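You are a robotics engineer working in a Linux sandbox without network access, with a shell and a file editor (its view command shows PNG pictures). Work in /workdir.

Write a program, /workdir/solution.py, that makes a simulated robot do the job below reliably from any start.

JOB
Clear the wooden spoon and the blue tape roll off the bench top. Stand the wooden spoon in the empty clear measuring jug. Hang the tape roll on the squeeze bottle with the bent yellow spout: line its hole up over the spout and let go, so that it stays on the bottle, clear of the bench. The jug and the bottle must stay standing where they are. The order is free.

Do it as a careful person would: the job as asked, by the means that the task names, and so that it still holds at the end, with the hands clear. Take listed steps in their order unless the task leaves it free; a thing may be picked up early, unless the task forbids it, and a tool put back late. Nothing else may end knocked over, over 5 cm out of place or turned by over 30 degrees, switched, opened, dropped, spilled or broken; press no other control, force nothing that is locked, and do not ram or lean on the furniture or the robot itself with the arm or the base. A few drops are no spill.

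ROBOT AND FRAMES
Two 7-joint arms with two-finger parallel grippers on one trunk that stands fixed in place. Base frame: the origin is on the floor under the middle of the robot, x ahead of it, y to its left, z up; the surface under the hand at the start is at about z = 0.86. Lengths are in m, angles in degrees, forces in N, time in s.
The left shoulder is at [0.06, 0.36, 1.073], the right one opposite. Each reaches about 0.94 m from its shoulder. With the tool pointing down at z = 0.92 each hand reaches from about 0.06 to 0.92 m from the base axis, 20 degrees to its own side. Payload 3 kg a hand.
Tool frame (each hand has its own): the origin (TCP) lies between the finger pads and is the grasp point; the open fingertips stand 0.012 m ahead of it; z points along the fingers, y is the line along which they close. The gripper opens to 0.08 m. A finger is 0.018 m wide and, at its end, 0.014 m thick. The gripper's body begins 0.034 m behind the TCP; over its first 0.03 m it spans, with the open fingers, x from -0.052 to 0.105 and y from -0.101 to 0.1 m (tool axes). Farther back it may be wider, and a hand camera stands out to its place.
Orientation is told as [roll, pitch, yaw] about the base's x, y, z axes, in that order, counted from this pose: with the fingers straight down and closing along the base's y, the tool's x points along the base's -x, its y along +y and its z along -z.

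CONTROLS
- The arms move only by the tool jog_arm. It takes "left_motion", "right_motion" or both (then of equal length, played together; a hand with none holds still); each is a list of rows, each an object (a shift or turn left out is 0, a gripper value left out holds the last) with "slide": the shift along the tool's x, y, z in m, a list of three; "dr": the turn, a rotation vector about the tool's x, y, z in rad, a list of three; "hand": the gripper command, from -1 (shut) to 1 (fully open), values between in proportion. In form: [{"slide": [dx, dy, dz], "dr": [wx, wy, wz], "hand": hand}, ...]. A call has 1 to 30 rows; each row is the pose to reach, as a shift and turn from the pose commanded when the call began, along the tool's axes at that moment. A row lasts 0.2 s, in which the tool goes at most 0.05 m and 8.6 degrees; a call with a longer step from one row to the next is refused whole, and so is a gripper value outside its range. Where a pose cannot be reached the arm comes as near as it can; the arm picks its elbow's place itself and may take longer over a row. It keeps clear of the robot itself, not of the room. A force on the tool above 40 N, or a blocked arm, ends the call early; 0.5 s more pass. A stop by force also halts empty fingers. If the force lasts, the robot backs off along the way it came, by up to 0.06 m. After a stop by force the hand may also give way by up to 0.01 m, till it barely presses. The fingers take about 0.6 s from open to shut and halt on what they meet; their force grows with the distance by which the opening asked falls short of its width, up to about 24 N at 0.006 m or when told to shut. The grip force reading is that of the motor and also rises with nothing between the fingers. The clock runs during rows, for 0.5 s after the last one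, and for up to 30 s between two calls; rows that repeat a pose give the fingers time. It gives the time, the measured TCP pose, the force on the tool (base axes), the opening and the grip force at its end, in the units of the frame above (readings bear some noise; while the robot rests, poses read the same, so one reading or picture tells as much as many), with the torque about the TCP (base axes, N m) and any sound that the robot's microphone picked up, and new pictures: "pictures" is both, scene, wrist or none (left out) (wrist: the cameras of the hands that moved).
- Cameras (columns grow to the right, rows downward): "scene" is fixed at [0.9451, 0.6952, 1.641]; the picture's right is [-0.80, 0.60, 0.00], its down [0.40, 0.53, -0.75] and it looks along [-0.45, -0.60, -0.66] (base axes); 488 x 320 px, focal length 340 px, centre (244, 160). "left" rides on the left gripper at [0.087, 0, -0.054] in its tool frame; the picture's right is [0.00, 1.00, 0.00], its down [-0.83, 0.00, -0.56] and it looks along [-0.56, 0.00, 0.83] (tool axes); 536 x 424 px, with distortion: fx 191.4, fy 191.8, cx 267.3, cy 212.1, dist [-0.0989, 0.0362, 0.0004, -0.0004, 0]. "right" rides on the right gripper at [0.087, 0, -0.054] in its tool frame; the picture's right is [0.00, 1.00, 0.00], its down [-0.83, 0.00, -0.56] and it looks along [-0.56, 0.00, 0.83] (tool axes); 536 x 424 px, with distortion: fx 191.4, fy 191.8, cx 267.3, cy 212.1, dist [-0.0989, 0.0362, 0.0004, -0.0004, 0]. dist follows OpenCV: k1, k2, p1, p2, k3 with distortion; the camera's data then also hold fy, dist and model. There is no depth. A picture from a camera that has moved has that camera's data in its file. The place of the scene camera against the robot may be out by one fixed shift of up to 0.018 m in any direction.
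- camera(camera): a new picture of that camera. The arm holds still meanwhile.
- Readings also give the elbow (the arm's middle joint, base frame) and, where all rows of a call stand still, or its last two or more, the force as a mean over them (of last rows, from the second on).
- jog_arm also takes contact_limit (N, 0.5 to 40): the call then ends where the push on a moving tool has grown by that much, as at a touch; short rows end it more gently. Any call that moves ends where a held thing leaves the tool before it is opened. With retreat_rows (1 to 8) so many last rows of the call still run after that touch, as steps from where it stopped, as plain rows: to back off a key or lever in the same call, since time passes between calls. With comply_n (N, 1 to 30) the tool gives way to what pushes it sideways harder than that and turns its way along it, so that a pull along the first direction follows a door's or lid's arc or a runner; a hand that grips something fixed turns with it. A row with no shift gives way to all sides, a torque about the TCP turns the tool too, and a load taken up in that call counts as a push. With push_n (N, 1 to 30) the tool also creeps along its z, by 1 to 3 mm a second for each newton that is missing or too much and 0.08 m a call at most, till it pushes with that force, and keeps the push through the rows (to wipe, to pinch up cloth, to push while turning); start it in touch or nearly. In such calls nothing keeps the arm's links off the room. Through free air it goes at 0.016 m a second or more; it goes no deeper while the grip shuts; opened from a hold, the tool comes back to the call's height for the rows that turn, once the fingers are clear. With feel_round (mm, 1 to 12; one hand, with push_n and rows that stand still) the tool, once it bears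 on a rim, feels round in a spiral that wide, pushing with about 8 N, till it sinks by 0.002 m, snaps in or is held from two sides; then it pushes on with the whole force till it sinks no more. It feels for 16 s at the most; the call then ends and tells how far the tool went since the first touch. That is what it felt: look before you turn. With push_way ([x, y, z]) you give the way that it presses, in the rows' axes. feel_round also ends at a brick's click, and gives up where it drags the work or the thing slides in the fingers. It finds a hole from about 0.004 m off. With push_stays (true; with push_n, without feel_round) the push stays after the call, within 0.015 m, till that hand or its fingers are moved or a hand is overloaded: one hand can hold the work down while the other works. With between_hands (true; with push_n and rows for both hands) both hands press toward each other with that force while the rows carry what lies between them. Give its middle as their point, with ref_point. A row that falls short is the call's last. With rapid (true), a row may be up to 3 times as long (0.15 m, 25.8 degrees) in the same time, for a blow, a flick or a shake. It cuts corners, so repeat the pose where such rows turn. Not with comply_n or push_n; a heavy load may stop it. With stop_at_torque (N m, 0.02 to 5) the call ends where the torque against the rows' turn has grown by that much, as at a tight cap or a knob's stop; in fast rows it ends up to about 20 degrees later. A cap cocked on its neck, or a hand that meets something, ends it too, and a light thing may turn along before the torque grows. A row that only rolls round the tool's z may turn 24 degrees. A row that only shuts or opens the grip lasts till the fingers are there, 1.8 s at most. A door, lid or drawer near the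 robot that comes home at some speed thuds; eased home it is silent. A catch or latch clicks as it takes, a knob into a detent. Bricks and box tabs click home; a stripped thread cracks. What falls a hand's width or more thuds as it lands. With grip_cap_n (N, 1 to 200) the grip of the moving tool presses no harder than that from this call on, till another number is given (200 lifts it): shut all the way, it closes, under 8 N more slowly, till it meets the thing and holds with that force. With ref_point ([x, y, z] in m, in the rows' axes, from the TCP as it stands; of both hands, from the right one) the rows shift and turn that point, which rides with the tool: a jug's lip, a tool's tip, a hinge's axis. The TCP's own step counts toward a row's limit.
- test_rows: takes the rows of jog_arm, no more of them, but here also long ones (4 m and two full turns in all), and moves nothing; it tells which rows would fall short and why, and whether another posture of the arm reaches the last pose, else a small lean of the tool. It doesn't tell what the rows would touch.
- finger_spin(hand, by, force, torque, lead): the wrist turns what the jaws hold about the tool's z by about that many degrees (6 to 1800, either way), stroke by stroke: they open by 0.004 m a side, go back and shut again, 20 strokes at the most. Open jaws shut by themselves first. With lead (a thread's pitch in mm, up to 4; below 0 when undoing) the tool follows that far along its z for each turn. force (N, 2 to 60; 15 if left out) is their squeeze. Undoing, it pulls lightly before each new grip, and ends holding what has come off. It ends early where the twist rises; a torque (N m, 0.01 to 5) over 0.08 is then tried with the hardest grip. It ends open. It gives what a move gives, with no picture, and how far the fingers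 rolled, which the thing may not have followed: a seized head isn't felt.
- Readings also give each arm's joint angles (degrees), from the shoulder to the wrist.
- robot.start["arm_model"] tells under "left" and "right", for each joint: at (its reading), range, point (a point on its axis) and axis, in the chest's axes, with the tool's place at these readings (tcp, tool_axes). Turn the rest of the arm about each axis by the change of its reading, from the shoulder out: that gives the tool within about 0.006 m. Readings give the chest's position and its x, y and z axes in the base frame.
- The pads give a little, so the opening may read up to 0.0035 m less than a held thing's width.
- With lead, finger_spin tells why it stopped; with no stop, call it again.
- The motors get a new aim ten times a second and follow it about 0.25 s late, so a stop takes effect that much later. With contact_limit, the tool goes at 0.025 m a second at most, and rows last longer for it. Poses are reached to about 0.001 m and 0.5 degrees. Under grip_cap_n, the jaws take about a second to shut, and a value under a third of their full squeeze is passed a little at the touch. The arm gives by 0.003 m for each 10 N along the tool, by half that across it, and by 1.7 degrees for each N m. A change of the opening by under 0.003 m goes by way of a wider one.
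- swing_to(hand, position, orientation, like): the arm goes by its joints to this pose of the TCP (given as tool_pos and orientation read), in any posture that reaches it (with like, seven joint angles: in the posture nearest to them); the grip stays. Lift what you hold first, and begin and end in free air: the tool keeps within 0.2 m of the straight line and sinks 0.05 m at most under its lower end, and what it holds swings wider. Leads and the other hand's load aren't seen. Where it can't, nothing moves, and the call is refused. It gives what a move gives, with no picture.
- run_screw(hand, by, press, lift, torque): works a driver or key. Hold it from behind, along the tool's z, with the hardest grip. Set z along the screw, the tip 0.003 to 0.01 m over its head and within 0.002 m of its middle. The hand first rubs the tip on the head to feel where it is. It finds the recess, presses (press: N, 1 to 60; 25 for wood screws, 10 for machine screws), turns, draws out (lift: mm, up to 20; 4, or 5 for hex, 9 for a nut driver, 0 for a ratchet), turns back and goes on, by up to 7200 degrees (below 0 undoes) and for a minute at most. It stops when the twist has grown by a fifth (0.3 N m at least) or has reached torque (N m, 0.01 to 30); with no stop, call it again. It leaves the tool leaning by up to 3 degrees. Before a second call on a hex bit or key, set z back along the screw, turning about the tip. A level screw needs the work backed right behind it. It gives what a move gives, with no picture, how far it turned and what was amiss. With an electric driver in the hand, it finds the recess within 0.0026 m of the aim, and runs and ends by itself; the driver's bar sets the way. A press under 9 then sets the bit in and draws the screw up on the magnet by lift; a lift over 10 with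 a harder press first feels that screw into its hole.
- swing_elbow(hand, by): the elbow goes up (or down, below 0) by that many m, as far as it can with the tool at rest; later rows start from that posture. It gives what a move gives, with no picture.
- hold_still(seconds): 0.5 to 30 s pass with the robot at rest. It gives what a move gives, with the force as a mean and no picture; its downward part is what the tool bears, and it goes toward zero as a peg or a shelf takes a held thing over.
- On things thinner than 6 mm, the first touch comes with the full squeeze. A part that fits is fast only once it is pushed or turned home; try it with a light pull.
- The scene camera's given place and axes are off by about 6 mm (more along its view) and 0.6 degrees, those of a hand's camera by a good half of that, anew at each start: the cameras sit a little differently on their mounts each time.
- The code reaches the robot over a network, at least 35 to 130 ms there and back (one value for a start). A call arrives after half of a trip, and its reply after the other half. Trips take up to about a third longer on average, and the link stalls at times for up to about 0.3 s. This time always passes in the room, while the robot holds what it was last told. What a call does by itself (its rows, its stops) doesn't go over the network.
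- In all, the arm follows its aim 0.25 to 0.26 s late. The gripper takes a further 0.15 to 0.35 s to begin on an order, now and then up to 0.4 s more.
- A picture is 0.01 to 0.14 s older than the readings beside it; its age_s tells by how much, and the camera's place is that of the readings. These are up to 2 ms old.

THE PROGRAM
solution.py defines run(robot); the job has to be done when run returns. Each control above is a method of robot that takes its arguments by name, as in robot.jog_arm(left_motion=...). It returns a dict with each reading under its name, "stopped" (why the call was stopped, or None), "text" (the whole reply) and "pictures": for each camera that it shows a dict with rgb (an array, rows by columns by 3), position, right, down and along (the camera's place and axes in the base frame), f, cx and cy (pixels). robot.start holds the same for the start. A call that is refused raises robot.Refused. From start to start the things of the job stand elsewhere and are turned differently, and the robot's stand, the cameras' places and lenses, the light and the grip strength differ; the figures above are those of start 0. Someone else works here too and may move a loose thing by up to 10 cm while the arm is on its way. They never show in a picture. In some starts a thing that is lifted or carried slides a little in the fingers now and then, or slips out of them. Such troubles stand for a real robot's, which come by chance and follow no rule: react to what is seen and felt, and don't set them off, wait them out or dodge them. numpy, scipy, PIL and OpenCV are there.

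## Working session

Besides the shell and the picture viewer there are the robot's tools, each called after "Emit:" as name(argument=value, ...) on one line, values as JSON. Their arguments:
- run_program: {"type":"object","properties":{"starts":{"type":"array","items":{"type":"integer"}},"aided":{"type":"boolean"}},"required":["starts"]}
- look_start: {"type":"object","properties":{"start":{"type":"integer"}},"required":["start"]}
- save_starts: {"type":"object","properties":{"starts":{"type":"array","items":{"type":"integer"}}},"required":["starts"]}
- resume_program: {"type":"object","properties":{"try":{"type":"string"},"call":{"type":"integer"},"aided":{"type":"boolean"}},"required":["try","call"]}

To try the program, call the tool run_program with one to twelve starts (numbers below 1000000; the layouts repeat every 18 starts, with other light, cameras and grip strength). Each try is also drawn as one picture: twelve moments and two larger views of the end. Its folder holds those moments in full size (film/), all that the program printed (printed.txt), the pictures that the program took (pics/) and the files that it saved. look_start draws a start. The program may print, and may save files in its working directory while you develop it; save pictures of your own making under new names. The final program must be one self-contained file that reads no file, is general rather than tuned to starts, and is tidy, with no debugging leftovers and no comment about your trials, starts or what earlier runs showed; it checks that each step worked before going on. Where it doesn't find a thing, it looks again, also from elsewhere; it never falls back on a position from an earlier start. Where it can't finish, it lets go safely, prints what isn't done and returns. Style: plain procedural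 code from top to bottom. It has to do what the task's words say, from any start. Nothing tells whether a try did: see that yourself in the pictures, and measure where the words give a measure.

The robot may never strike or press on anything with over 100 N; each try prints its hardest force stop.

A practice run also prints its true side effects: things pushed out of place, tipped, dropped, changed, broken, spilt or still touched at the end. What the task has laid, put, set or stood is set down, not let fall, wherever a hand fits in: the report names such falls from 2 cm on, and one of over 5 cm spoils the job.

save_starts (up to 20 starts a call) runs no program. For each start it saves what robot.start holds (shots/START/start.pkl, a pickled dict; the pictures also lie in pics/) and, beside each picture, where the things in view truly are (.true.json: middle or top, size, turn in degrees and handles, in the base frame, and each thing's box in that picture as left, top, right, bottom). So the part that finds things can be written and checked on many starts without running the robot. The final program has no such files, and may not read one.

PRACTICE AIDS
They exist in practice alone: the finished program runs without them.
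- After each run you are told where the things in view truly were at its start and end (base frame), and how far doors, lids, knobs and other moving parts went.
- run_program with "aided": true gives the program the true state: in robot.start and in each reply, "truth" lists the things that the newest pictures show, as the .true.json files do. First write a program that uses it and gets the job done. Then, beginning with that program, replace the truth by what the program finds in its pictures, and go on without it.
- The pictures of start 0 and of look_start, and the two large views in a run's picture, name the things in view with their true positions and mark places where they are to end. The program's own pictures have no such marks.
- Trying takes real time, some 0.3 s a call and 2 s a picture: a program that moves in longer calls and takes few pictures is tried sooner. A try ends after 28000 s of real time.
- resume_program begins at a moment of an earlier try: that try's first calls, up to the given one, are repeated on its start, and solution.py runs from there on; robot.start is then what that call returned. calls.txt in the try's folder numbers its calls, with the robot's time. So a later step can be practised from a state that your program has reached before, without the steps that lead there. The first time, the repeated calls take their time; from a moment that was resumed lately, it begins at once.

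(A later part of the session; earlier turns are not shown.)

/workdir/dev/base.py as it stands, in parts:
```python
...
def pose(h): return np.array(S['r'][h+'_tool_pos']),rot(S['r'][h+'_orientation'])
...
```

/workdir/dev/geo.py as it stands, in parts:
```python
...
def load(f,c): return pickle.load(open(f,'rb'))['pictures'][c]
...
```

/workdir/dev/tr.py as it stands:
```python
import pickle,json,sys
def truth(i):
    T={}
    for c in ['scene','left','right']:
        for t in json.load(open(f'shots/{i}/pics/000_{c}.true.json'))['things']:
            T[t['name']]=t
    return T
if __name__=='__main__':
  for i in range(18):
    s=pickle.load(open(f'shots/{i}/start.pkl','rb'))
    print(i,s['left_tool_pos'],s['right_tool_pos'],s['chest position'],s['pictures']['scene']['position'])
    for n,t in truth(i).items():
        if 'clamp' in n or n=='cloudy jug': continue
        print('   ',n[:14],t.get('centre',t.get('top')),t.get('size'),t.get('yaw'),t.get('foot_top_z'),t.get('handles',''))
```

```bash
cd /workdir; mkdir -p src; cat > src/a_head.py <<'E'
"""Stand the wooden spoon in the measuring jug and hang the tape roll on the squeeze bottle.

Lengths are in metres and angles in degrees. A pose is a pair (position, rotation matrix).
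"""
import itertools

import cv2
import numpy as np
from scipy import ndimage, optimize
from scipy.spatial.transform import Rotation

BENCH = 0.86
UP = np.array([0.0, 0.0, 1.0])
TOOL_DOWN = np.diag([-1.0, 1.0, -1.0])
CAMERA = np.array([0.087, 0.0, -0.054])
WORK_AREA = (0.30, 1.05, -0.75, 0.75)

# Spoon: x runs from its middle to the tip of the bowl.
SPOON_HALF = 0.1495
# Jug: the origin is under the middle of its rim, x points to the pouring lip.
RIM_RADIUS, RIM_HEIGHT = 0.0545, 0.109
# Tape roll: the origin is its middle, z is its axis.
TAPE_OUTER, TAPE_CORE, TAPE_HALF, TAPE_WALL = 0.0595, 0.0408, 0.0095, 0.0478
# Bottle: the origin is under its axis, x points along the spout; rows are (x, z, radius).
SPOUT = np.array([[0.0, 0.166, 0.003], [0.0, 0.193, 0.003], [0.004, 0.203, 0.003],
                  [0.014, 0.2075, 0.003], [0.029, 0.206, 0.003], [0.040, 0.200, 0.003],
                  [0.050, 0.189, 0.0026], [0.065, 0.171, 0.0013]])


# ---------------------------------------------------------------- geometry

def turn(axis, degrees):
    return Rotation.from_euler(axis, degrees, degrees=True).as_matrix()


def turn_by(vector):
    return Rotation.from_rotvec(vector).as_matrix()


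def rotation_vector(matrix):
    return Rotation.from_matrix(matrix).as_rotvec()


def heading(vector):
    return np.degrees(np.arctan2(vector[1], vector[0]))


def placed(pose, points):
    return pose[0] + np.asarray(points) @ pose[1].T


def compose(outer, inner):
    return placed(outer, inner[0]), outer[1] @ inner[1]


def inverse(pose):
    return -pose[0] @ pose[1], pose[1].T


def standing(x, y, yaw, z=BENCH):
    return np.array([x, y, z]), turn('z', yaw)


def shifted(pose, shift):
    return pose[0] + shift, pose[1]


def circle(radius, z, count=32, x=0.0):
    angle = np.linspace(0, 2 * np.pi, count, endpoint=False)
    return np.stack([x + radius * np.cos(angle), radius * np.sin(angle), np.full(count, z)], 1)


def ball(centre, radius):
    ways = np.array([w for w in itertools.product((-1, 0, 1), repeat=3) if any(w)], float)
    return np.asarray(centre) + radius * ways / np.linalg.norm(ways, axis=1, keepdims=True)


E
cat > src/b_vision.py <<'E'
# ---------------------------------------------------------------- pictures

def project(view, points):
    """Pixel coordinates of points; those outside the lens's field land off the picture."""
    local = (points - view['position']) @ view['axes']
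    depth = np.maximum(local[..., 2], 1e-3)
    x, y = local[..., 0] / depth, local[..., 1] / depth
    k1, k2, p1, p2, k3 = view['dist']
    r2 = np.minimum(x * x + y * y, 6.0)
    gain = 1 + r2 * (k1 + r2 * (k2 + r2 * k3))
    u = x * gain + 2 * p1 * x * y + p2 * (r2 + 2 * x * x)
    v = y * gain + 2 * p2 * x * y + p1 * (r2 + 2 * y * y)
    return np.clip(np.stack([u, v], -1) * view['focal'] + view['centre'], -2000, 2000)


def sample(image, pixels):
    return ndimage.map_coordinates(image, [pixels[..., 1], pixels[..., 0]], order=1)


def ramp(values, low, high):
    return np.clip((values - low) / (high - low), 0, 1).astype(np.float32)


def finger_parts(opening, grow=0.0):
    """Corner points, in the tool frame, of the convex pieces of both fingers."""
    pieces = [[(0, 0.012), (0.014, 0.012), (0.014, -0.008), (0, -0.008)],
              [(0.004, -0.006), (0.014, -0.006), (0.027, -0.022), (0.027, -0.04), (0.010, -0.04)]]
    return [np.array([[x, side * (opening / 2 + y + dy), z + dz] for y, z in piece
                      for x in (-0.011, 0.011) for dy in (-grow / 2, grow) for dz in (-grow, grow)])
            for piece in pieces for side in (-1, 1)]


def mask_gripper(view, tool, opening):
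    """Blank the part of a wrist picture that the gripper itself covers."""
    edge = np.array([[0.021, y, -0.035] for y in np.linspace(-0.1, 0.1, 21)])
    edge = project(view, placed(tool, edge))
    shapes = [np.vstack([edge, [[edge[-1, 0], 2000], [edge[0, 0], 2000]]])]
    for part in finger_parts(opening, 0.002):
        shapes.append(cv2.convexHull(project(view, placed(tool, part)).astype(np.float32)))
    for shape in shapes:
        cv2.fillPoly(view['valid'], [np.round(shape).astype(np.int32)], 0.0)


def make_view(picture):
    """Camera model and colour maps of a picture; colours count from the bench's own."""
    view = {'position': np.array(picture['position'], float),
            'axes': np.stack([picture[k] for k in ('right', 'down', 'along')], 1),
            'focal': np.array([picture['f'], picture.get('fy', picture['f'])]),
            'centre': np.array([picture['cx'], picture['cy']]),
            'dist': picture.get('dist', np.zeros(5))}
    log = np.log(cv2.GaussianBlur(picture['rgb'].astype(np.float32), (0, 0), 0.6) + 6)
    red, blue, light = log[..., 0] - log[..., 1], log[..., 2] - log[..., 1], log[..., 1]
    wood = (red > 0.02) & (red < 0.3) & (blue < -0.2) & (blue > -0.65)
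    if wood.sum() < 500:
        wood[:] = True
    wood &= light >= np.median(light[wood])
    red, blue, light = (c - np.median(c[wood]) for c in (red, blue, light))
    cool = blue - red
    disc = cv2.getStructuringElement(cv2.MORPH_ELLIPSE, (7, 7))
    line = np.maximum(cv2.morphologyEx(light, cv2.MORPH_BLACKHAT, disc),
                      cv2.morphologyEx(light, cv2.MORPH_TOPHAT, disc))
    view['tape'] = ramp(cool, 0.55, 1.0) * ramp(light - blue, -1.0, -1.25)
    view['grey'] = ramp(cool, 0.08, 0.32) * ramp(cool, 0.9, 0.7) * ramp(light, -1.2, -0.9)
    view['yellow'] = ramp(-blue, 0.06, 0.3) * ramp(red, 0.15, 0.08)
    view['spoon'] = ramp(red, 0.02, 0.095) * ramp(red, 0.4, 0.3) * ramp(blue, -0.3, -0.18)
    view['dark'] = ramp(light, -0.35, -1.1)
    view['line'] = ramp(line, 0.03, 0.3)
    view['bare'] = ramp(cool, 0.28, 0.2) * ramp(red, 0.3, 0.2) * ramp(light, -1.3, -1.1)
    view['valid'] = np.ones(light.shape, np.float32)
    return view


def plan_view(views, name, z, area, cell):
    """One colour map of several views, laid onto the level plane at height z."""
    xs, ys = np.arange(area[0], area[1], cell), np.arange(area[2], area[3], cell)
    points = np.stack(np.meshgrid(xs, ys, [z], indexing='ij'), -1)[:, :, 0]
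    total, weight = 0.0, 0.0
    for view in views:
        pixels = project(view, points)
        seen = sample(view['valid'], pixels) / np.sum((points - view['position']) ** 2, -1)
        total, weight = total + seen * sample(view[name], pixels), weight + seen
    return (total / np.maximum(weight, 1e-6)).astype(np.float32)


def stencil(inside, outside, cell):
    """A filter that gives the mean over the inside points less the mean over the outside ones."""
    half = int(np.abs(np.vstack([inside, outside])[:, :2]).max() / cell) + 2
    kernel = np.zeros((2 * half + 1, 2 * half + 1), np.float32)
    for points, sign in ((inside, 1), (outside, -1)):
        index = np.round(points[:, :2] / cell).astype(int) + half
        np.add.at(kernel, tuple(index.T), sign / len(points))
    return kernel


def matched(plan, inside, outside, cell):
    return cv2.filter2D(plan, -1, stencil(inside, outside, cell), borderType=cv2.BORDER_CONSTANT)


def peaks(scores, area, cell, count):
    """Places (x, y, score, index) of the highest separate peaks of a score map."""
    index = np.argwhere(scores == ndimage.maximum_filter(scores, int(0.04 / cell)))
    index = index[np.argsort(-scores[tuple(index.T)])[:count]]
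    return [(area[0] + i * cell, area[2] + j * cell, scores[i, j], (i, j)) for i, j in index]


def outline_score(views, parts, pose, reach):
    """Mean colour contrast across the outlines of a thing's convex parts.

    A part is (colour map, points, sign, number of samples); reach is in pixels.
    """
    total, seen, count = 0.0, 0.0, 0
    for view in views:
        for name, points, sign, samples in parts:
            hull = cv2.convexHull(project(view, placed(pose, points)).astype(np.float32))[:, 0]
            hull = np.vstack([hull, hull[:1]])
            run = np.append(0, np.cumsum(np.linalg.norm(np.diff(hull, axis=0), axis=1)))
            count += samples
            if len(hull) < 4 or np.abs(hull).max() >= 2000:
                continue
            start = run[np.argmin(hull[:, 0] + 0.37 * hull[:, 1])]
            at = (start + np.linspace(0, run[-1], samples, endpoint=False)[:, None] + [-1, 0, 1]) % run[-1]
            edge = np.stack([np.interp(at, run, hull[:, k]) for k in (0, 1)], -1)
            normal = (edge[:, 2] - edge[:, 0])[:, ::-1] * [1, -1]
            normal /= np.linalg.norm(normal, axis=1, keepdims=True) + 1e-9
            pixels = edge[:, 1] + reach * np.array([-1, -0.4, 0.4, 1])[:, None, None] * normal
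            weight = sample(view['valid'], pixels).min(0)
            total += sign * weight @ ([0.5, 0.5, -0.5, -0.5] @ sample(view[name], pixels))
            seen += weight.sum()
    return total / max(seen, 0.4 * count)


def climb(score, start, steps, reaches):
    """Maximise score(values, reach), from a wide reach to a narrow one."""
    values, steps = np.array(start, float), np.array(steps, float)
    for reach in reaches:
        simplex = np.vstack([np.zeros(len(values)), np.eye(len(values)) * reach / reaches[0]])
        best = optimize.minimize(lambda d: -score(values + d * steps, reach), simplex[0], method='Nelder-Mead',
                                 options={'initial_simplex': simplex, 'xatol': 0.02, 'fatol': 1e-3,
                                          'maxfev': 70 * len(values)})
        values = values + best.x * steps
    return values, -best.fun


# ---------------------------------------------------------------- finding the things

def spoon_parts():
    bowl = circle(1.0, 0.0) * [0.043, 0.0238, 0] + [0.1065, 0, 0.004]
    handle = np.vstack([ball([-0.1435, 0, 0], 0.006), ball([-0.03, 0, 0], 0.0057), ball([0.066, 0, 0], 0.0042)])
    return [('spoon', handle, 1, 90), ('spoon', np.vstack([bowl, [[0.105, 0, -0.005]]]), 1, 50)]


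def tape_parts(face=1):
    outer = np.vstack([circle(TAPE_OUTER, z, 48) for z in (-TAPE_HALF, TAPE_HALF)])
    return [('tape', outer, 1, 80), ('tape', circle(TAPE_CORE, face * TAPE_HALF, 48), -1, 60)]


def bottle_parts():
    profile = [(0.034, 0.0), (0.037, 0.005), (0.037, 0.103), (0.0345, 0.116), (0.029, 0.129), (0.021, 0.142)]
    parts = [('grey', np.vstack([circle(r, z) for r, z in profile]), 1, 60),
             ('yellow', np.vstack([circle(0.0212, z) for z in (0.143, 0.164)]), 1, 60)]
    balls = [ball([x, 0, z], r) for x, z, r in SPOUT]
    for piece in ((0, 1), (3, 4), (5, 6, 7)):
        parts.append(('yellow', np.vstack([balls[k] for k in piece]), 1, 14 * len(piece)))
    return parts


def fit_standing(views, parts, guess, z):
    values, score = climb(lambda v, reach: outline_score(views, parts, standing(*v, z), reach),
                          guess, [0.005, 0.005, 5], [6, 2.5])
    return standing(*values, z), score


def find_spoon(views, area):
    cell, z = 0.003, BENCH + 0.006
    plan = plan_view(views, 'spoon', z, area, cell)
    axis = np.outer(np.linspace(-0.14, 0.055, 40), [1, 0, 0])
    oval = circle(1.0, 0.0, 20)
    inside = np.vstack([axis, oval * [0.033, 0.016, 0] + [0.106, 0, 0]])
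    outside = np.vstack([axis + [0, 0.016, 0], axis - [0, 0.016, 0], oval * [0.055, 0.034, 0] + [0.106, 0, 0]])
    yaws = np.arange(0, 360, 4)
    scores = np.array([matched(plan, inside @ turn('z', a).T, outside @ turn('z', a).T, cell) for a in yaws])
    fits = [fit_standing(views, spoon_parts(), [x, y, yaws[scores[:, i, j].argmax()]], z)
            for x, y, _, (i, j) in peaks(scores.max(0), area, cell, 2)]
    return max(fits, key=lambda fit: fit[1])


def find_tape(views, area):
    cell = 0.003
    plan = plan_view(views, 'tape', BENCH + 2 * TAPE_HALF, area, cell)
    scores = matched(plan, circle(0.05, 0), np.vstack([circle(0.028, 0), circle(0.08, 0)]), cell)
    x, y, _, _ = peaks(scores, area, cell, 1)[0]
    return fit_standing(views, tape_parts(), [x, y, 0], BENCH + TAPE_HALF)


def spout_heading(views, x, y):
    """The heading at which the arch of the spout stands out most in yellow."""
    line = np.array([[np.interp(t, range(len(SPOUT)), SPOUT[:, k]) for k in (0, 1)] for t in np.linspace(2.5, 7, 20)])
    yaws = np.arange(0, 360, 2)
    points = np.stack([x + np.outer(np.cos(np.radians(yaws)), line[:, 0]),
                       y + np.outer(np.sin(np.radians(yaws)), line[:, 0]),
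                       BENCH + np.tile(line[:, 1], (len(yaws), 1))], -1)
    total = 0.0
    for view in views:
        thin = cv2.morphologyEx(view['yellow'], cv2.MORPH_TOPHAT, np.ones((13, 13), np.uint8))
        total = total + sample(cv2.GaussianBlur(thin * view['valid'], (0, 0), 1.5), project(view, points)).mean(1)
    return yaws[np.argmax(total)]


def find_bottle(views, area):
    cell = 0.004
    body = sum(plan_view(views, 'grey', BENCH + z, area, cell) for z in (0.01, 0.04, 0.07)) / 3
    cap = plan_view(views, 'yellow', BENCH + 0.154, area, cell)
    scores = matched(cap, circle(0.012, 0), circle(0.042, 0), cell) * (0.3 + cv2.blur(body, (9, 9)))
    fits = []
    for x, y, _, _ in peaks(scores, area, cell, 3):
        fits.append(fit_standing(views, bottle_parts()[:2], [x, y, 0], BENCH))
    x, y, _ = max(fits, key=lambda fit: fit[1])[0][0]
    return fit_standing(views, bottle_parts(), [x, y, spout_heading(views, x, y)], BENCH)


def rim_score(views, x, y, reach):
    """How clearly the jug's rim shows as a thin line around (x, y)."""
    total, seen = 0.0, 0.0
    radii = RIM_RADIUS + 0.001 * np.array([-reach / 2, 0, reach / 2, -9, 9])
    points = radii[:, None, None] * circle(1.0, 0, 72) + [x, y, BENCH + RIM_HEIGHT]
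    for view in views:
        pixels = project(view, points)
        weight = sample(view['valid'], pixels).min(0)
        line = sample(view['line'], pixels)
        total, seen = total + weight @ (line[:3].mean(0) - line[3:].mean(0)), seen + weight.sum()
    return total / max(seen, 36 * len(views))


def find_jug(views, area):
    cell = 0.002
    plan = cv2.GaussianBlur(plan_view(views, 'line', BENCH + RIM_HEIGHT, area, cell), (0, 0), 0.8)
    scores = matched(plan, circle(RIM_RADIUS, 0, 120),
                     np.vstack([circle(RIM_RADIUS + d, 0, 120) for d in (-0.01, 0.01)]), cell)
    yaws = np.arange(0, 360, 5)
    handle = np.array([[[-0.086, 0, z] for z in (0.04, 0.06, 0.08, 0.095)] @ turn('z', a).T for a in yaws])
    fits = []
    for x, y, _, _ in peaks(scores, area, cell, 5):
        (x, y), score = climb(lambda v, reach: rim_score(views, *v, reach), [x, y], [0.003, 0.003], [5, 2])
        foot = np.array([x, y, BENCH])
        dark = np.mean([sample(v['dark'], project(v, foot + handle)).mean(1) for v in views], 0)
        on_bench = np.mean([sample(v['bare'], project(v, foot + circle(0.05, 0))) for v in views])
        fits.append((standing(x, y, yaws[np.argmax(dark)]), score * (1 + dark.max()) * (0.3 + 0.7 * on_bench)))
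    return max(fits, key=lambda fit: fit[1])


E
cat > dev/lib.py <<'E'
import glob,pickle,sys,time
sys.path.insert(0,'/workdir/dev')
exec(''.join(open(f).read() for f in sorted(glob.glob('/workdir/src/[a-z]_*.py'))))
from geo import save,hcat,vcat
from tr import truth as truth0
np.set_printoptions(precision=3,suppress=True,linewidth=170)
def tpose(r,h): return np.array(r[h+'_tool_pos']),turn('xyz',r[h+'_orientation'])@TOOL_DOWN
def tview(r,h):
    v=make_view(r['pictures'][h]); v['rgb']=r['pictures'][h]['rgb']
    if h!='scene': mask_gripper(v,tpose(r,h),r[h+'_gripper_width'])
    return v
def true_poses(ts):
    T={t['name']:t for t in ts}; o={}
    if 'wooden spoon' in T: t=T['wooden spoon']; o['spoon']=standing(*t['centre'][:2],t['yaw'],BENCH+.006)
    if 'masking tape roll' in T: t=T['masking tape roll']; o['tape']=standing(*t['centre'][:2],0,BENCH+.0095)
    if 'wash bottle' in T: t=T['wash bottle']; p=standing(*t['centre'][:2],t['yaw']+180); o['bottle']=shifted(p,-.015*p[1][:,0])
    if 'cloudy measuring jug' in T: t=T['cloudy measuring jug']; p=standing(*t['centre'][:2],t['yaw']); o['jug']=shifted(p,.0135*p[1][:,0])
    return o
def err(p,t): return '%5.1f %5.1f %6.1f'%(*(1000*(p[0]-t[0])[:2]),heading((t[1].T@p[1])[:,0]))
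def draw(v,parts,pose,im=None,col=(255,0,0)):
    im=np.ascontiguousarray(v['rgb']).copy() if im is None else im
    for n,P,s,k in parts:
        h=cv2.convexHull(project(v,placed(pose,P)).astype(np.float32)); cv2.polylines(im,[np.round(h*16).astype(np.int32)],True,col,1,cv2.LINE_AA,4)
    return im
E
cat > dev/t2.py <<'E'
from lib import *
for f in sorted(glob.glob('runs/011_*/survey.pkl')):
    D=pickle.load(open(f,'rb')); T=true_poses(sum([d['truth'] for d in D],[]))
    t0=time.time()
    V=[tview(d,list(d['pictures'])[0]) for d in D[1:]]
    out=[]
    for n,fn in [('spoon',find_spoon),('tape',find_tape),('bottle',find_bottle),('jug',find_jug)]:
        p,s=fn(V,WORK_AREA); out.append('%s %s s%.2f'%(n,err(p,T[n]),s))
    print(f[14:16],' | '.join(out),'%.1fs'%(time.time()-t0))
E
python3 dev/t2.py
```

```text
19 spoon   2.7  -1.5   -0.0 s0.71 | tape   1.7  -0.3    4.3 s0.90 | bottle   2.1   1.2   -1.5 s0.50 | jug   1.5   1.7    0.0 s0.75 2.3s
20 spoon  -4.4  -2.4   -0.4 s0.62 | tape  -4.2  -0.3    5.7 s0.81 | bottle  -3.9  -2.7   -2.3 s0.43 | jug  -8.4   2.3   -3.0 s0.62 2.3s
22 spoon   4.0   2.0    0.6 s0.64 | tape   5.7   3.5    5.7 s0.81 | bottle   4.9   1.2   -0.5 s0.46 | jug  -1.3   0.3   -4.0 s0.81 2.4s
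23 spoon   0.3  -2.7   -0.5 s0.73 | tape  -0.7  -1.6   -2.6 s0.83 | bottle   1.2  -3.6   -0.2 s0.49 | jug   0.4  -2.5   -1.0 s0.64 2.5s
25 spoon  -2.9   1.5   -0.5 s0.71 | tape  -0.1   1.3    1.9 s0.75 | bottle   0.1   0.3    1.1 s0.53 | jug   0.4  -0.3   -3.0 s0.50 2.4s
26 spoon  -3.4  -3.4    0.2 s0.47 | tape  -3.5  -7.6    3.3 s0.80 | bottle  -3.3  -5.2   -0.8 s0.52 | jug  -4.8   2.3    2.0 s0.55 2.4s
28 spoon   1.4   1.4    0.2 s0.56 | tape   0.6  -0.9    4.6 s0.65 | bottle  -0.0  -0.9    0.8 s0.44 | jug   1.1   1.4    1.0 s0.64 2.3s
31 spoon  -4.9  -2.8    0.4 s0.65 | tape  -4.1  -2.9    4.6 s0.80 | bottle  -4.9  -4.7   -0.6 s0.50 | jug  -4.2  -2.2    1.0 s0.67 2.4s
33 spoon   1.5  -1.8   -0.3 s0.69 | tape  -0.1  -1.3    4.8 s0.86 | bottle   1.3  -1.3    0.0 s0.54 | jug   0.3   0.3    0.0 s0.72 2.3s
34 spoon  -0.9   3.2   -0.5 s0.61 | tape  -1.0   2.1    5.4 s0.68 | bottle  -1.0   1.9    0.5 s0.54 | jug  -1.5   0.7   -2.0 s0.52 2.2s
```

```bash
cd /workdir && ls -la . src dev && cat src/a_head.py && cat src/b_vision.py
```

```text
.:
total 36
drwxr-xr-x  8 agent agent 4096 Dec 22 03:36 .
drwxr-xr-x 22 root  root  4096 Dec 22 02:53 ..
drwxr-xr-x  2 agent agent 4096 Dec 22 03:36 dev
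drwxr-xr-x  2 agent agent 4096 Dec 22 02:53 pics
drwxr-xr-x 25 agent agent 4096 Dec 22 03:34 runs
drwxr-xr-x 20 agent agent 4096 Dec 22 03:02 shots
-rw-r--r--  1 agent agent 1737 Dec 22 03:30 solution.py
drwxr-xr-x  2 agent agent 4096 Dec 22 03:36 src
drwxr-xr-x  3 agent agent 4096 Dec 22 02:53 start0

dev:
total 16592
drwxr-xr-x 2 agent agent    4096 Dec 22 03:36 .
drwxr-xr-x 8 agent agent    4096 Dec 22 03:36 ..
-rw-r--r-- 1 agent agent 1455406 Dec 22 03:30 a.png
-rw-r--r-- 1 agent agent    1317 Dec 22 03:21 base.py
-rw-r--r-- 1 agent agent    1998 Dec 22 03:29 col.py
-rw-r--r-- 1 agent agent    1866 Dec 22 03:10 exp1.py
-rw-r--r-- 1 agent agent    1993 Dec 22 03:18 exp2.py
-rw-r--r-- 1 agent agent     616 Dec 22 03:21 exp3.py
-rw-r--r-- 1 agent agent    2068 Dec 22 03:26 exp4.py
-rw-r--r-- 1 agent agent    1734 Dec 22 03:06 geo.py
-rw-r--r-- 1 agent agent    1480 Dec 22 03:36 lib.py
-rw-r--r-- 1 agent agent 2660958 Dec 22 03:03 m_left0.png
-rw-r--r-- 1 agent agent 2584502 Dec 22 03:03 m_left1.png
-rw-r--r-- 1 agent agent 2715641 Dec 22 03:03 m_right0.png
-rw-r--r-- 1 agent agent 2730433 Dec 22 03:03 m_right1.png
-rw-r--r-- 1 agent agent 2448476 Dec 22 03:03 m_scene0.png
-rw-r--r-- 1 agent agent 2306515 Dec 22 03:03 m_scene1.png
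-rw-r--r-- 1 agent agent     128 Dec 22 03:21 mk.sh
-rw-r--r-- 1 agent agent     603 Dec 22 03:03 mont.py
-rw-r--r-- 1 agent agent    3093 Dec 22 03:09 plan.py
-rw-r--r-- 1 agent agent    2168 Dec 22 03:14 plan2.py
-rw-r--r-- 1 agent agent     859 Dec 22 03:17 plan3.py
-rw-r--r-- 1 agent agent    1319 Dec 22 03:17 plan4.py
-rw-r--r-- 1 agent agent    1048 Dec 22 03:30 t1.py
-rw-r--r-- 1 agent agent     468 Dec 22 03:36 t2.py
-rw-r--r-- 1 agent agent     623 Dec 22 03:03 tr.py

src:
total 28
drwxr-xr-x 2 agent agent  4096 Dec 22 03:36 .
drwxr-xr-x 8 agent agent  4096 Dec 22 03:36 ..
-rw-r--r-- 1 agent agent  2334 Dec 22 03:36 a_head.py
-rw-r--r-- 1 agent agent 12701 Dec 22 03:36 b_vision.py
"""Stand the wooden spoon in the measuring jug and hang the tape roll on the squeeze bottle.

Lengths are in metres and angles in degrees. A pose is a pair (position, rotation matrix).
"""
import itertools

import cv2
import numpy as np
from scipy import ndimage, optimize
from scipy.spatial.transform import Rotation

BENCH = 0.86
UP = np.array([0.0, 0.0, 1.0])
TOOL_DOWN = np.diag([-1.0, 1.0, -1.0])
CAMERA = np.array([0.087, 0.0, -0.054])
WORK_AREA = (0.30, 1.05, -0.75, 0.75)

# Spoon: x runs from its middle to the tip of the bowl.
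SPOON_HALF = 0.1495
# Jug: the origin is under the middle of its rim, x points to the pouring lip.
RIM_RADIUS, RIM_HEIGHT = 0.0545, 0.109
# Tape roll: the origin is its middle, z is its axis.
TAPE_OUTER, TAPE_CORE, TAPE_HALF, TAPE_WALL = 0.0595, 0.0408, 0.0095, 0.0478
# Bottle: the origin is under its axis, x points along the spout; rows are (x, z, radius).
SPOUT = np.array([[0.0, 0.166, 0.003], [0.0, 0.193, 0.003], [0.004, 0.203, 0.003],
                  [0.014, 0.2075, 0.003], [0.029, 0.206, 0.003], [0.040, 0.200, 0.003],
                  [0.050, 0.189, 0.0026], [0.065, 0.171, 0.0013]])


# ---------------------------------------------------------------- geometry

def turn(axis, degrees):
    return Rotation.from_euler(axis, degrees, degrees=True).as_matrix()


def turn_by(vector):
    return Rotation.from_rotvec(vector).as_matrix()


def rotation_vector(matrix):
    return Rotation.from_matrix(matrix).as_rotvec()


def heading(vector):
    return np.degrees(np.arctan2(vector[1], vector[0]))


def placed(pose, points):
    return pose[0] + np.asarray(points) @ pose[1].T


def compose(outer, inner):
    return placed(outer, inner[0]), outer[1] @ inner[1]


def inverse(pose):
    return -pose[0] @ pose[1], pose[1].T


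def standing(x, y, yaw, z=BENCH):
    return np.array([x, y, z]), turn('z', yaw)


def shifted(pose, shift):
    return pose[0] + shift, pose[1]


def circle(radius, z, count=32, x=0.0):
    angle = np.linspace(0, 2 * np.pi, count, endpoint=False)
    return np.stack([x + radius * np.cos(angle), radius * np.sin(angle), np.full(count, z)], 1)


def ball(centre, radius):
    ways = np.array([w for w in itertools.product((-1, 0, 1), repeat=3) if any(w)], float)
    return np.asarray(centre) + radius * ways / np.linalg.norm(ways, axis=1, keepdims=True)


# ---------------------------------------------------------------- pictures

def project(view, points):
    """Pixel coordinates of points; those outside the lens's field land off the picture."""
    local = (points - view['position']) @ view['axes']
    depth = np.maximum(local[..., 2], 1e-3)
    x, y = local[..., 0] / depth, local[..., 1] / depth
    k1, k2, p1, p2, k3 = view['dist']
    r2 = np.minimum(x * x + y * y, 6.0)
    gain = 1 + r2 * (k1 + r2 * (k2 + r2 * k3))
    u = x * gain + 2 * p1 * x * y + p2 * (r2 + 2 * x * x)
    v = y * gain + 2 * p2 * x * y + p1 * (r2 + 2 * y * y)
    return np.clip(np.stack([u, v], -1) * view['focal'] + view['centre'], -2000, 2000)


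def sample(image, pixels):
    return ndimage.map_coordinates(image, [pixels[..., 1], pixels[..., 0]], order=1)


def ramp(values, low, high):
    return np.clip((values - low) / (high - low), 0, 1).astype(np.float32)


def finger_parts(opening, grow=0.0):
    """Corner points, in the tool frame, of the convex pieces of both fingers."""
    pieces = [[(0, 0.012), (0.014, 0.012), (0.014, -0.008), (0, -0.008)],
              [(0.004, -0.006), (0.014, -0.006), (0.027, -0.022), (0.027, -0.04), (0.010, -0.04)]]
    return [np.array([[x, side * (opening / 2 + y + dy), z + dz] for y, z in piece
                      for x in (-0.011, 0.011) for dy in (-grow / 2, grow) for dz in (-grow, grow)])
            for piece in pieces for side in (-1, 1)]


def mask_gripper(view, tool, opening):
    """Blank the part of a wrist picture that the gripper itself covers."""
    edge = np.array([[0.021, y, -0.035] for y in np.linspace(-0.1, 0.1, 21)])
    edge = project(view, placed(tool, edge))
    shapes = [np.vstack([edge, [[edge[-1, 0], 2000], [edge[0, 0], 2000]]])]
    for part in finger_parts(opening, 0.002):
        shapes.append(cv2.convexHull(project(view, placed(tool, part)).astype(np.float32)))
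    for shape in shapes:
        cv2.fillPoly(view['valid'], [np.round(shape).astype(np.int32)], 0.0)


def make_view(picture):
    """Camera model and colour maps of a picture; colours count from the bench's own."""
    view = {'position': np.array(picture['position'], float),
            'axes': np.stack([picture[k] for k in ('right', 'down', 'along')], 1),
            'focal': np.array([picture['f'], picture.get('fy', picture['f'])]),
            'centre': np.array([picture['cx'], picture['cy']]),
            'dist': picture.get('dist', np.zeros(5))}
    log = np.log(cv2.GaussianBlur(picture['rgb'].astype(np.float32), (0, 0), 0.6) + 6)
    red, blue, light = log[..., 0] - log[..., 1], log[..., 2] - log[..., 1], log[..., 1]
    wood = (red > 0.02) & (red < 0.3) & (blue < -0.2) & (blue > -0.65)
    if wood.sum() < 500:
        wood[:] = True
    wood &= light >= np.median(light[wood])
    red, blue, light = (c - np.median(c[wood]) for c in (red, blue, light))
    cool = blue - red
    disc = cv2.getStructuringElement(cv2.MORPH_ELLIPSE, (7, 7))
    line = np.maximum(cv2.morphologyEx(light, cv2.MORPH_BLACKHAT, disc),
                      cv2.morphologyEx(light, cv2.MORPH_TOPHAT, disc))
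    view['tape'] = ramp(cool, 0.55, 1.0) * ramp(light - blue, -1.0, -1.25)
    view['grey'] = ramp(cool, 0.08, 0.32) * ramp(cool, 0.9, 0.7) * ramp(light, -1.2, -0.9)
    view['yellow'] = ramp(-blue, 0.06, 0.3) * ramp(red, 0.15, 0.08)
    view['spoon'] = ramp(red, 0.02, 0.095) * ramp(red, 0.4, 0.3) * ramp(blue, -0.3, -0.18)
    view['dark'] = ramp(light, -0.35, -1.1)
    view['line'] = ramp(line, 0.03, 0.3)
    view['bare'] = ramp(cool, 0.28, 0.2) * ramp(red, 0.3, 0.2) * ramp(light, -1.3, -1.1)
    view['valid'] = np.ones(light.shape, np.float32)
    return view


def plan_view(views, name, z, area, cell):
    """One colour map of several views, laid onto the level plane at height z."""
    xs, ys = np.arange(area[0], area[1], cell), np.arange(area[2], area[3], cell)
    points = np.stack(np.meshgrid(xs, ys, [z], indexing='ij'), -1)[:, :, 0]
    total, weight = 0.0, 0.0
    for view in views:
        pixels = project(view, points)
        seen = sample(view['valid'], pixels) / np.sum((points - view['position']) ** 2, -1)
        total, weight = total + seen * sample(view[name], pixels), weight + seen
    return (total / np.maximum(weight, 1e-6)).astype(np.float32)


def stencil(inside, outside, cell):
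    """A filter that gives the mean over the inside points less the mean over the outside ones."""
    half = int(np.abs(np.vstack([inside, outside])[:, :2]).max() / cell) + 2
    kernel = np.zeros((2 * half + 1, 2 * half + 1), np.float32)
    for points, sign in ((inside, 1), (outside, -1)):
        index = np.round(points[:, :2] / cell).astype(int) + half
        np.add.at(kernel, tuple(index.T), sign / len(points))
    return kernel


def matched(plan, inside, outside, cell):
    return cv2.filter2D(plan, -1, stencil(inside, outside, cell), borderType=cv2.BORDER_CONSTANT)


def peaks(scores, area, cell, count):
    """Places (x, y, score, index) of the highest separate peaks of a score map."""
    index = np.argwhere(scores == ndimage.maximum_filter(scores, int(0.04 / cell)))
    index = index[np.argsort(-scores[tuple(index.T)])[:count]]
    return [(area[0] + i * cell, area[2] + j * cell, scores[i, j], (i, j)) for i, j in index]


def outline_score(views, parts, pose, reach):
    """Mean colour contrast across the outlines of a thing's convex parts.

    A part is (colour map, points, sign, number of samples); reach is in pixels.
    """
    total, seen, count = 0.0, 0.0, 0
    for view in views:
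        for name, points, sign, samples in parts:
            hull = cv2.convexHull(project(view, placed(pose, points)).astype(np.float32))[:, 0]
            hull = np.vstack([hull, hull[:1]])
            run = np.append(0, np.cumsum(np.linalg.norm(np.diff(hull, axis=0), axis=1)))
            count += samples
            if len(hull) < 4 or np.abs(hull).max() >= 2000:
                continue
            start = run[np.argmin(hull[:, 0] + 0.37 * hull[:, 1])]
            at = (start + np.linspace(0, run[-1], samples, endpoint=False)[:, None] + [-1, 0, 1]) % run[-1]
            edge = np.stack([np.interp(at, run, hull[:, k]) for k in (0, 1)], -1)
            normal = (edge[:, 2] - edge[:, 0])[:, ::-1] * [1, -1]
            normal /= np.linalg.norm(normal, axis=1, keepdims=True) + 1e-9
            pixels = edge[:, 1] + reach * np.array([-1, -0.4, 0.4, 1])[:, None, None] * normal
            weight = sample(view['valid'], pixels).min(0)
            total += sign * weight @ ([0.5, 0.5, -0.5, -0.5] @ sample(view[name], pixels))
            seen += weight.sum()
    return total / max(seen, 0.4 * count)


def climb(score, start, steps, reaches):
    """Maximise score(values, reach), from a wide reach to a narrow one."""
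    values, steps = np.array(start, float), np.array(steps, float)
    for reach in reaches:
        simplex = np.vstack([np.zeros(len(values)), np.eye(len(values)) * reach / reaches[0]])
        best = optimize.minimize(lambda d: -score(values + d * steps, reach), simplex[0], method='Nelder-Mead',
                                 options={'initial_simplex': simplex, 'xatol': 0.02, 'fatol': 1e-3,
                                          'maxfev': 70 * len(values)})
        values = values + best.x * steps
    return values, -best.fun


# ---------------------------------------------------------------- finding the things

def spoon_parts():
    bowl = circle(1.0, 0.0) * [0.043, 0.0238, 0] + [0.1065, 0, 0.004]
    handle = np.vstack([ball([-0.1435, 0, 0], 0.006), ball([-0.03, 0, 0], 0.0057), ball([0.066, 0, 0], 0.0042)])
    return [('spoon', handle, 1, 90), ('spoon', np.vstack([bowl, [[0.105, 0, -0.005]]]), 1, 50)]


def tape_parts(face=1):
    outer = np.vstack([circle(TAPE_OUTER, z, 48) for z in (-TAPE_HALF, TAPE_HALF)])
    return [('tape', outer, 1, 80), ('tape', circle(TAPE_CORE, face * TAPE_HALF, 48), -1, 60)]


def bottle_parts():
    profile = [(0.034, 0.0), (0.037, 0.005), (0.037, 0.103), (0.0345, 0.116), (0.029, 0.129), (0.021, 0.142)]
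    parts = [('grey', np.vstack([circle(r, z) for r, z in profile]), 1, 60),
             ('yellow', np.vstack([circle(0.0212, z) for z in (0.143, 0.164)]), 1, 60)]
    balls = [ball([x, 0, z], r) for x, z, r in SPOUT]
    for piece in ((0, 1), (3, 4), (5, 6, 7)):
        parts.append(('yellow', np.vstack([balls[k] for k in piece]), 1, 14 * len(piece)))
    return parts


def fit_standing(views, parts, guess, z):
    values, score = climb(lambda v, reach: outline_score(views, parts, standing(*v, z), reach),
                          guess, [0.005, 0.005, 5], [6, 2.5])
    return standing(*values, z), score


def find_spoon(views, area):
    cell, z = 0.003, BENCH + 0.006
    plan = plan_view(views, 'spoon', z, area, cell)
    axis = np.outer(np.linspace(-0.14, 0.055, 40), [1, 0, 0])
    oval = circle(1.0, 0.0, 20)
    inside = np.vstack([axis, oval * [0.033, 0.016, 0] + [0.106, 0, 0]])
    outside = np.vstack([axis + [0, 0.016, 0], axis - [0, 0.016, 0], oval * [0.055, 0.034, 0] + [0.106, 0, 0]])
    yaws = np.arange(0, 360, 4)
    scores = np.array([matched(plan, inside @ turn('z', a).T, outside @ turn('z', a).T, cell) for a in yaws])
    fits = [fit_standing(views, spoon_parts(), [x, y, yaws[scores[:, i, j].argmax()]], z)
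            for x, y, _, (i, j) in peaks(scores.max(0), area, cell, 2)]
    return max(fits, key=lambda fit: fit[1])


def find_tape(views, area):
    cell = 0.003
    plan = plan_view(views, 'tape', BENCH + 2 * TAPE_HALF, area, cell)
    scores = matched(plan, circle(0.05, 0), np.vstack([circle(0.028, 0), circle(0.08, 0)]), cell)
    x, y, _, _ = peaks(scores, area, cell, 1)[0]
    return fit_standing(views, tape_parts(), [x, y, 0], BENCH + TAPE_HALF)


def spout_heading(views, x, y):
    """The heading at which the arch of the spout stands out most in yellow."""
    line = np.array([[np.interp(t, range(len(SPOUT)), SPOUT[:, k]) for k in (0, 1)] for t in np.linspace(2.5, 7, 20)])
    yaws = np.arange(0, 360, 2)
    points = np.stack([x + np.outer(np.cos(np.radians(yaws)), line[:, 0]),
                       y + np.outer(np.sin(np.radians(yaws)), line[:, 0]),
                       BENCH + np.tile(line[:, 1], (len(yaws), 1))], -1)
    total = 0.0
    for view in views:
        thin = cv2.morphologyEx(view['yellow'], cv2.MORPH_TOPHAT, np.ones((13, 13), np.uint8))
        total = total + sample(cv2.GaussianBlur(thin * view['valid'], (0, 0), 1.5), project(view, points)).mean(1)
    return yaws[np.argmax(total)]


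def find_bottle(views, area):
    cell = 0.004
    body = sum(plan_view(views, 'grey', BENCH + z, area, cell) for z in (0.01, 0.04, 0.07)) / 3
    cap = plan_view(views, 'yellow', BENCH + 0.154, area, cell)
    scores = matched(cap, circle(0.012, 0), circle(0.042, 0), cell) * (0.3 + cv2.blur(body, (9, 9)))
    fits = []
    for x, y, _, _ in peaks(scores, area, cell, 3):
        fits.append(fit_standing(views, bottle_parts()[:2], [x, y, 0], BENCH))
    x, y, _ = max(fits, key=lambda fit: fit[1])[0][0]
    return fit_standing(views, bottle_parts(), [x, y, spout_heading(views, x, y)], BENCH)


def rim_score(views, x, y, reach):
    """How clearly the jug's rim shows as a thin line around (x, y)."""
    total, seen = 0.0, 0.0
    radii = RIM_RADIUS + 0.001 * np.array([-reach / 2, 0, reach / 2, -9, 9])
    points = radii[:, None, None] * circle(1.0, 0, 72) + [x, y, BENCH + RIM_HEIGHT]
    for view in views:
        pixels = project(view, points)
        weight = sample(view['valid'], pixels).min(0)
        line = sample(view['line'], pixels)
        total, seen = total + weight @ (line[:3].mean(0) - line[3:].mean(0)), seen + weight.sum()
    return total / max(seen, 36 * len(views))


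def find_jug(views, area):
    cell = 0.002
    plan = cv2.GaussianBlur(plan_view(views, 'line', BENCH + RIM_HEIGHT, area, cell), (0, 0), 0.8)
    scores = matched(plan, circle(RIM_RADIUS, 0, 120),
                     np.vstack([circle(RIM_RADIUS + d, 0, 120) for d in (-0.01, 0.01)]), cell)
    yaws = np.arange(0, 360, 5)
    handle = np.array([[[-0.086, 0, z] for z in (0.04, 0.06, 0.08, 0.095)] @ turn('z', a).T for a in yaws])
    fits = []
    for x, y, _, _ in peaks(scores, area, cell, 5):
        (x, y), score = climb(lambda v, reach: rim_score(views, *v, reach), [x, y], [0.003, 0.003], [5, 2])
        foot = np.array([x, y, BENCH])
        dark = np.mean([sample(v['dark'], project(v, foot + handle)).mean(1) for v in views], 0)
        on_bench = np.mean([sample(v['bare'], project(v, foot + circle(0.05, 0))) for v in views])
        fits.append((standing(x, y, yaws[np.argmax(dark)]), score * (1 + dark.max()) * (0.3 + 0.7 * on_bench)))
    return max(fits, key=lambda fit: fit[1])
```

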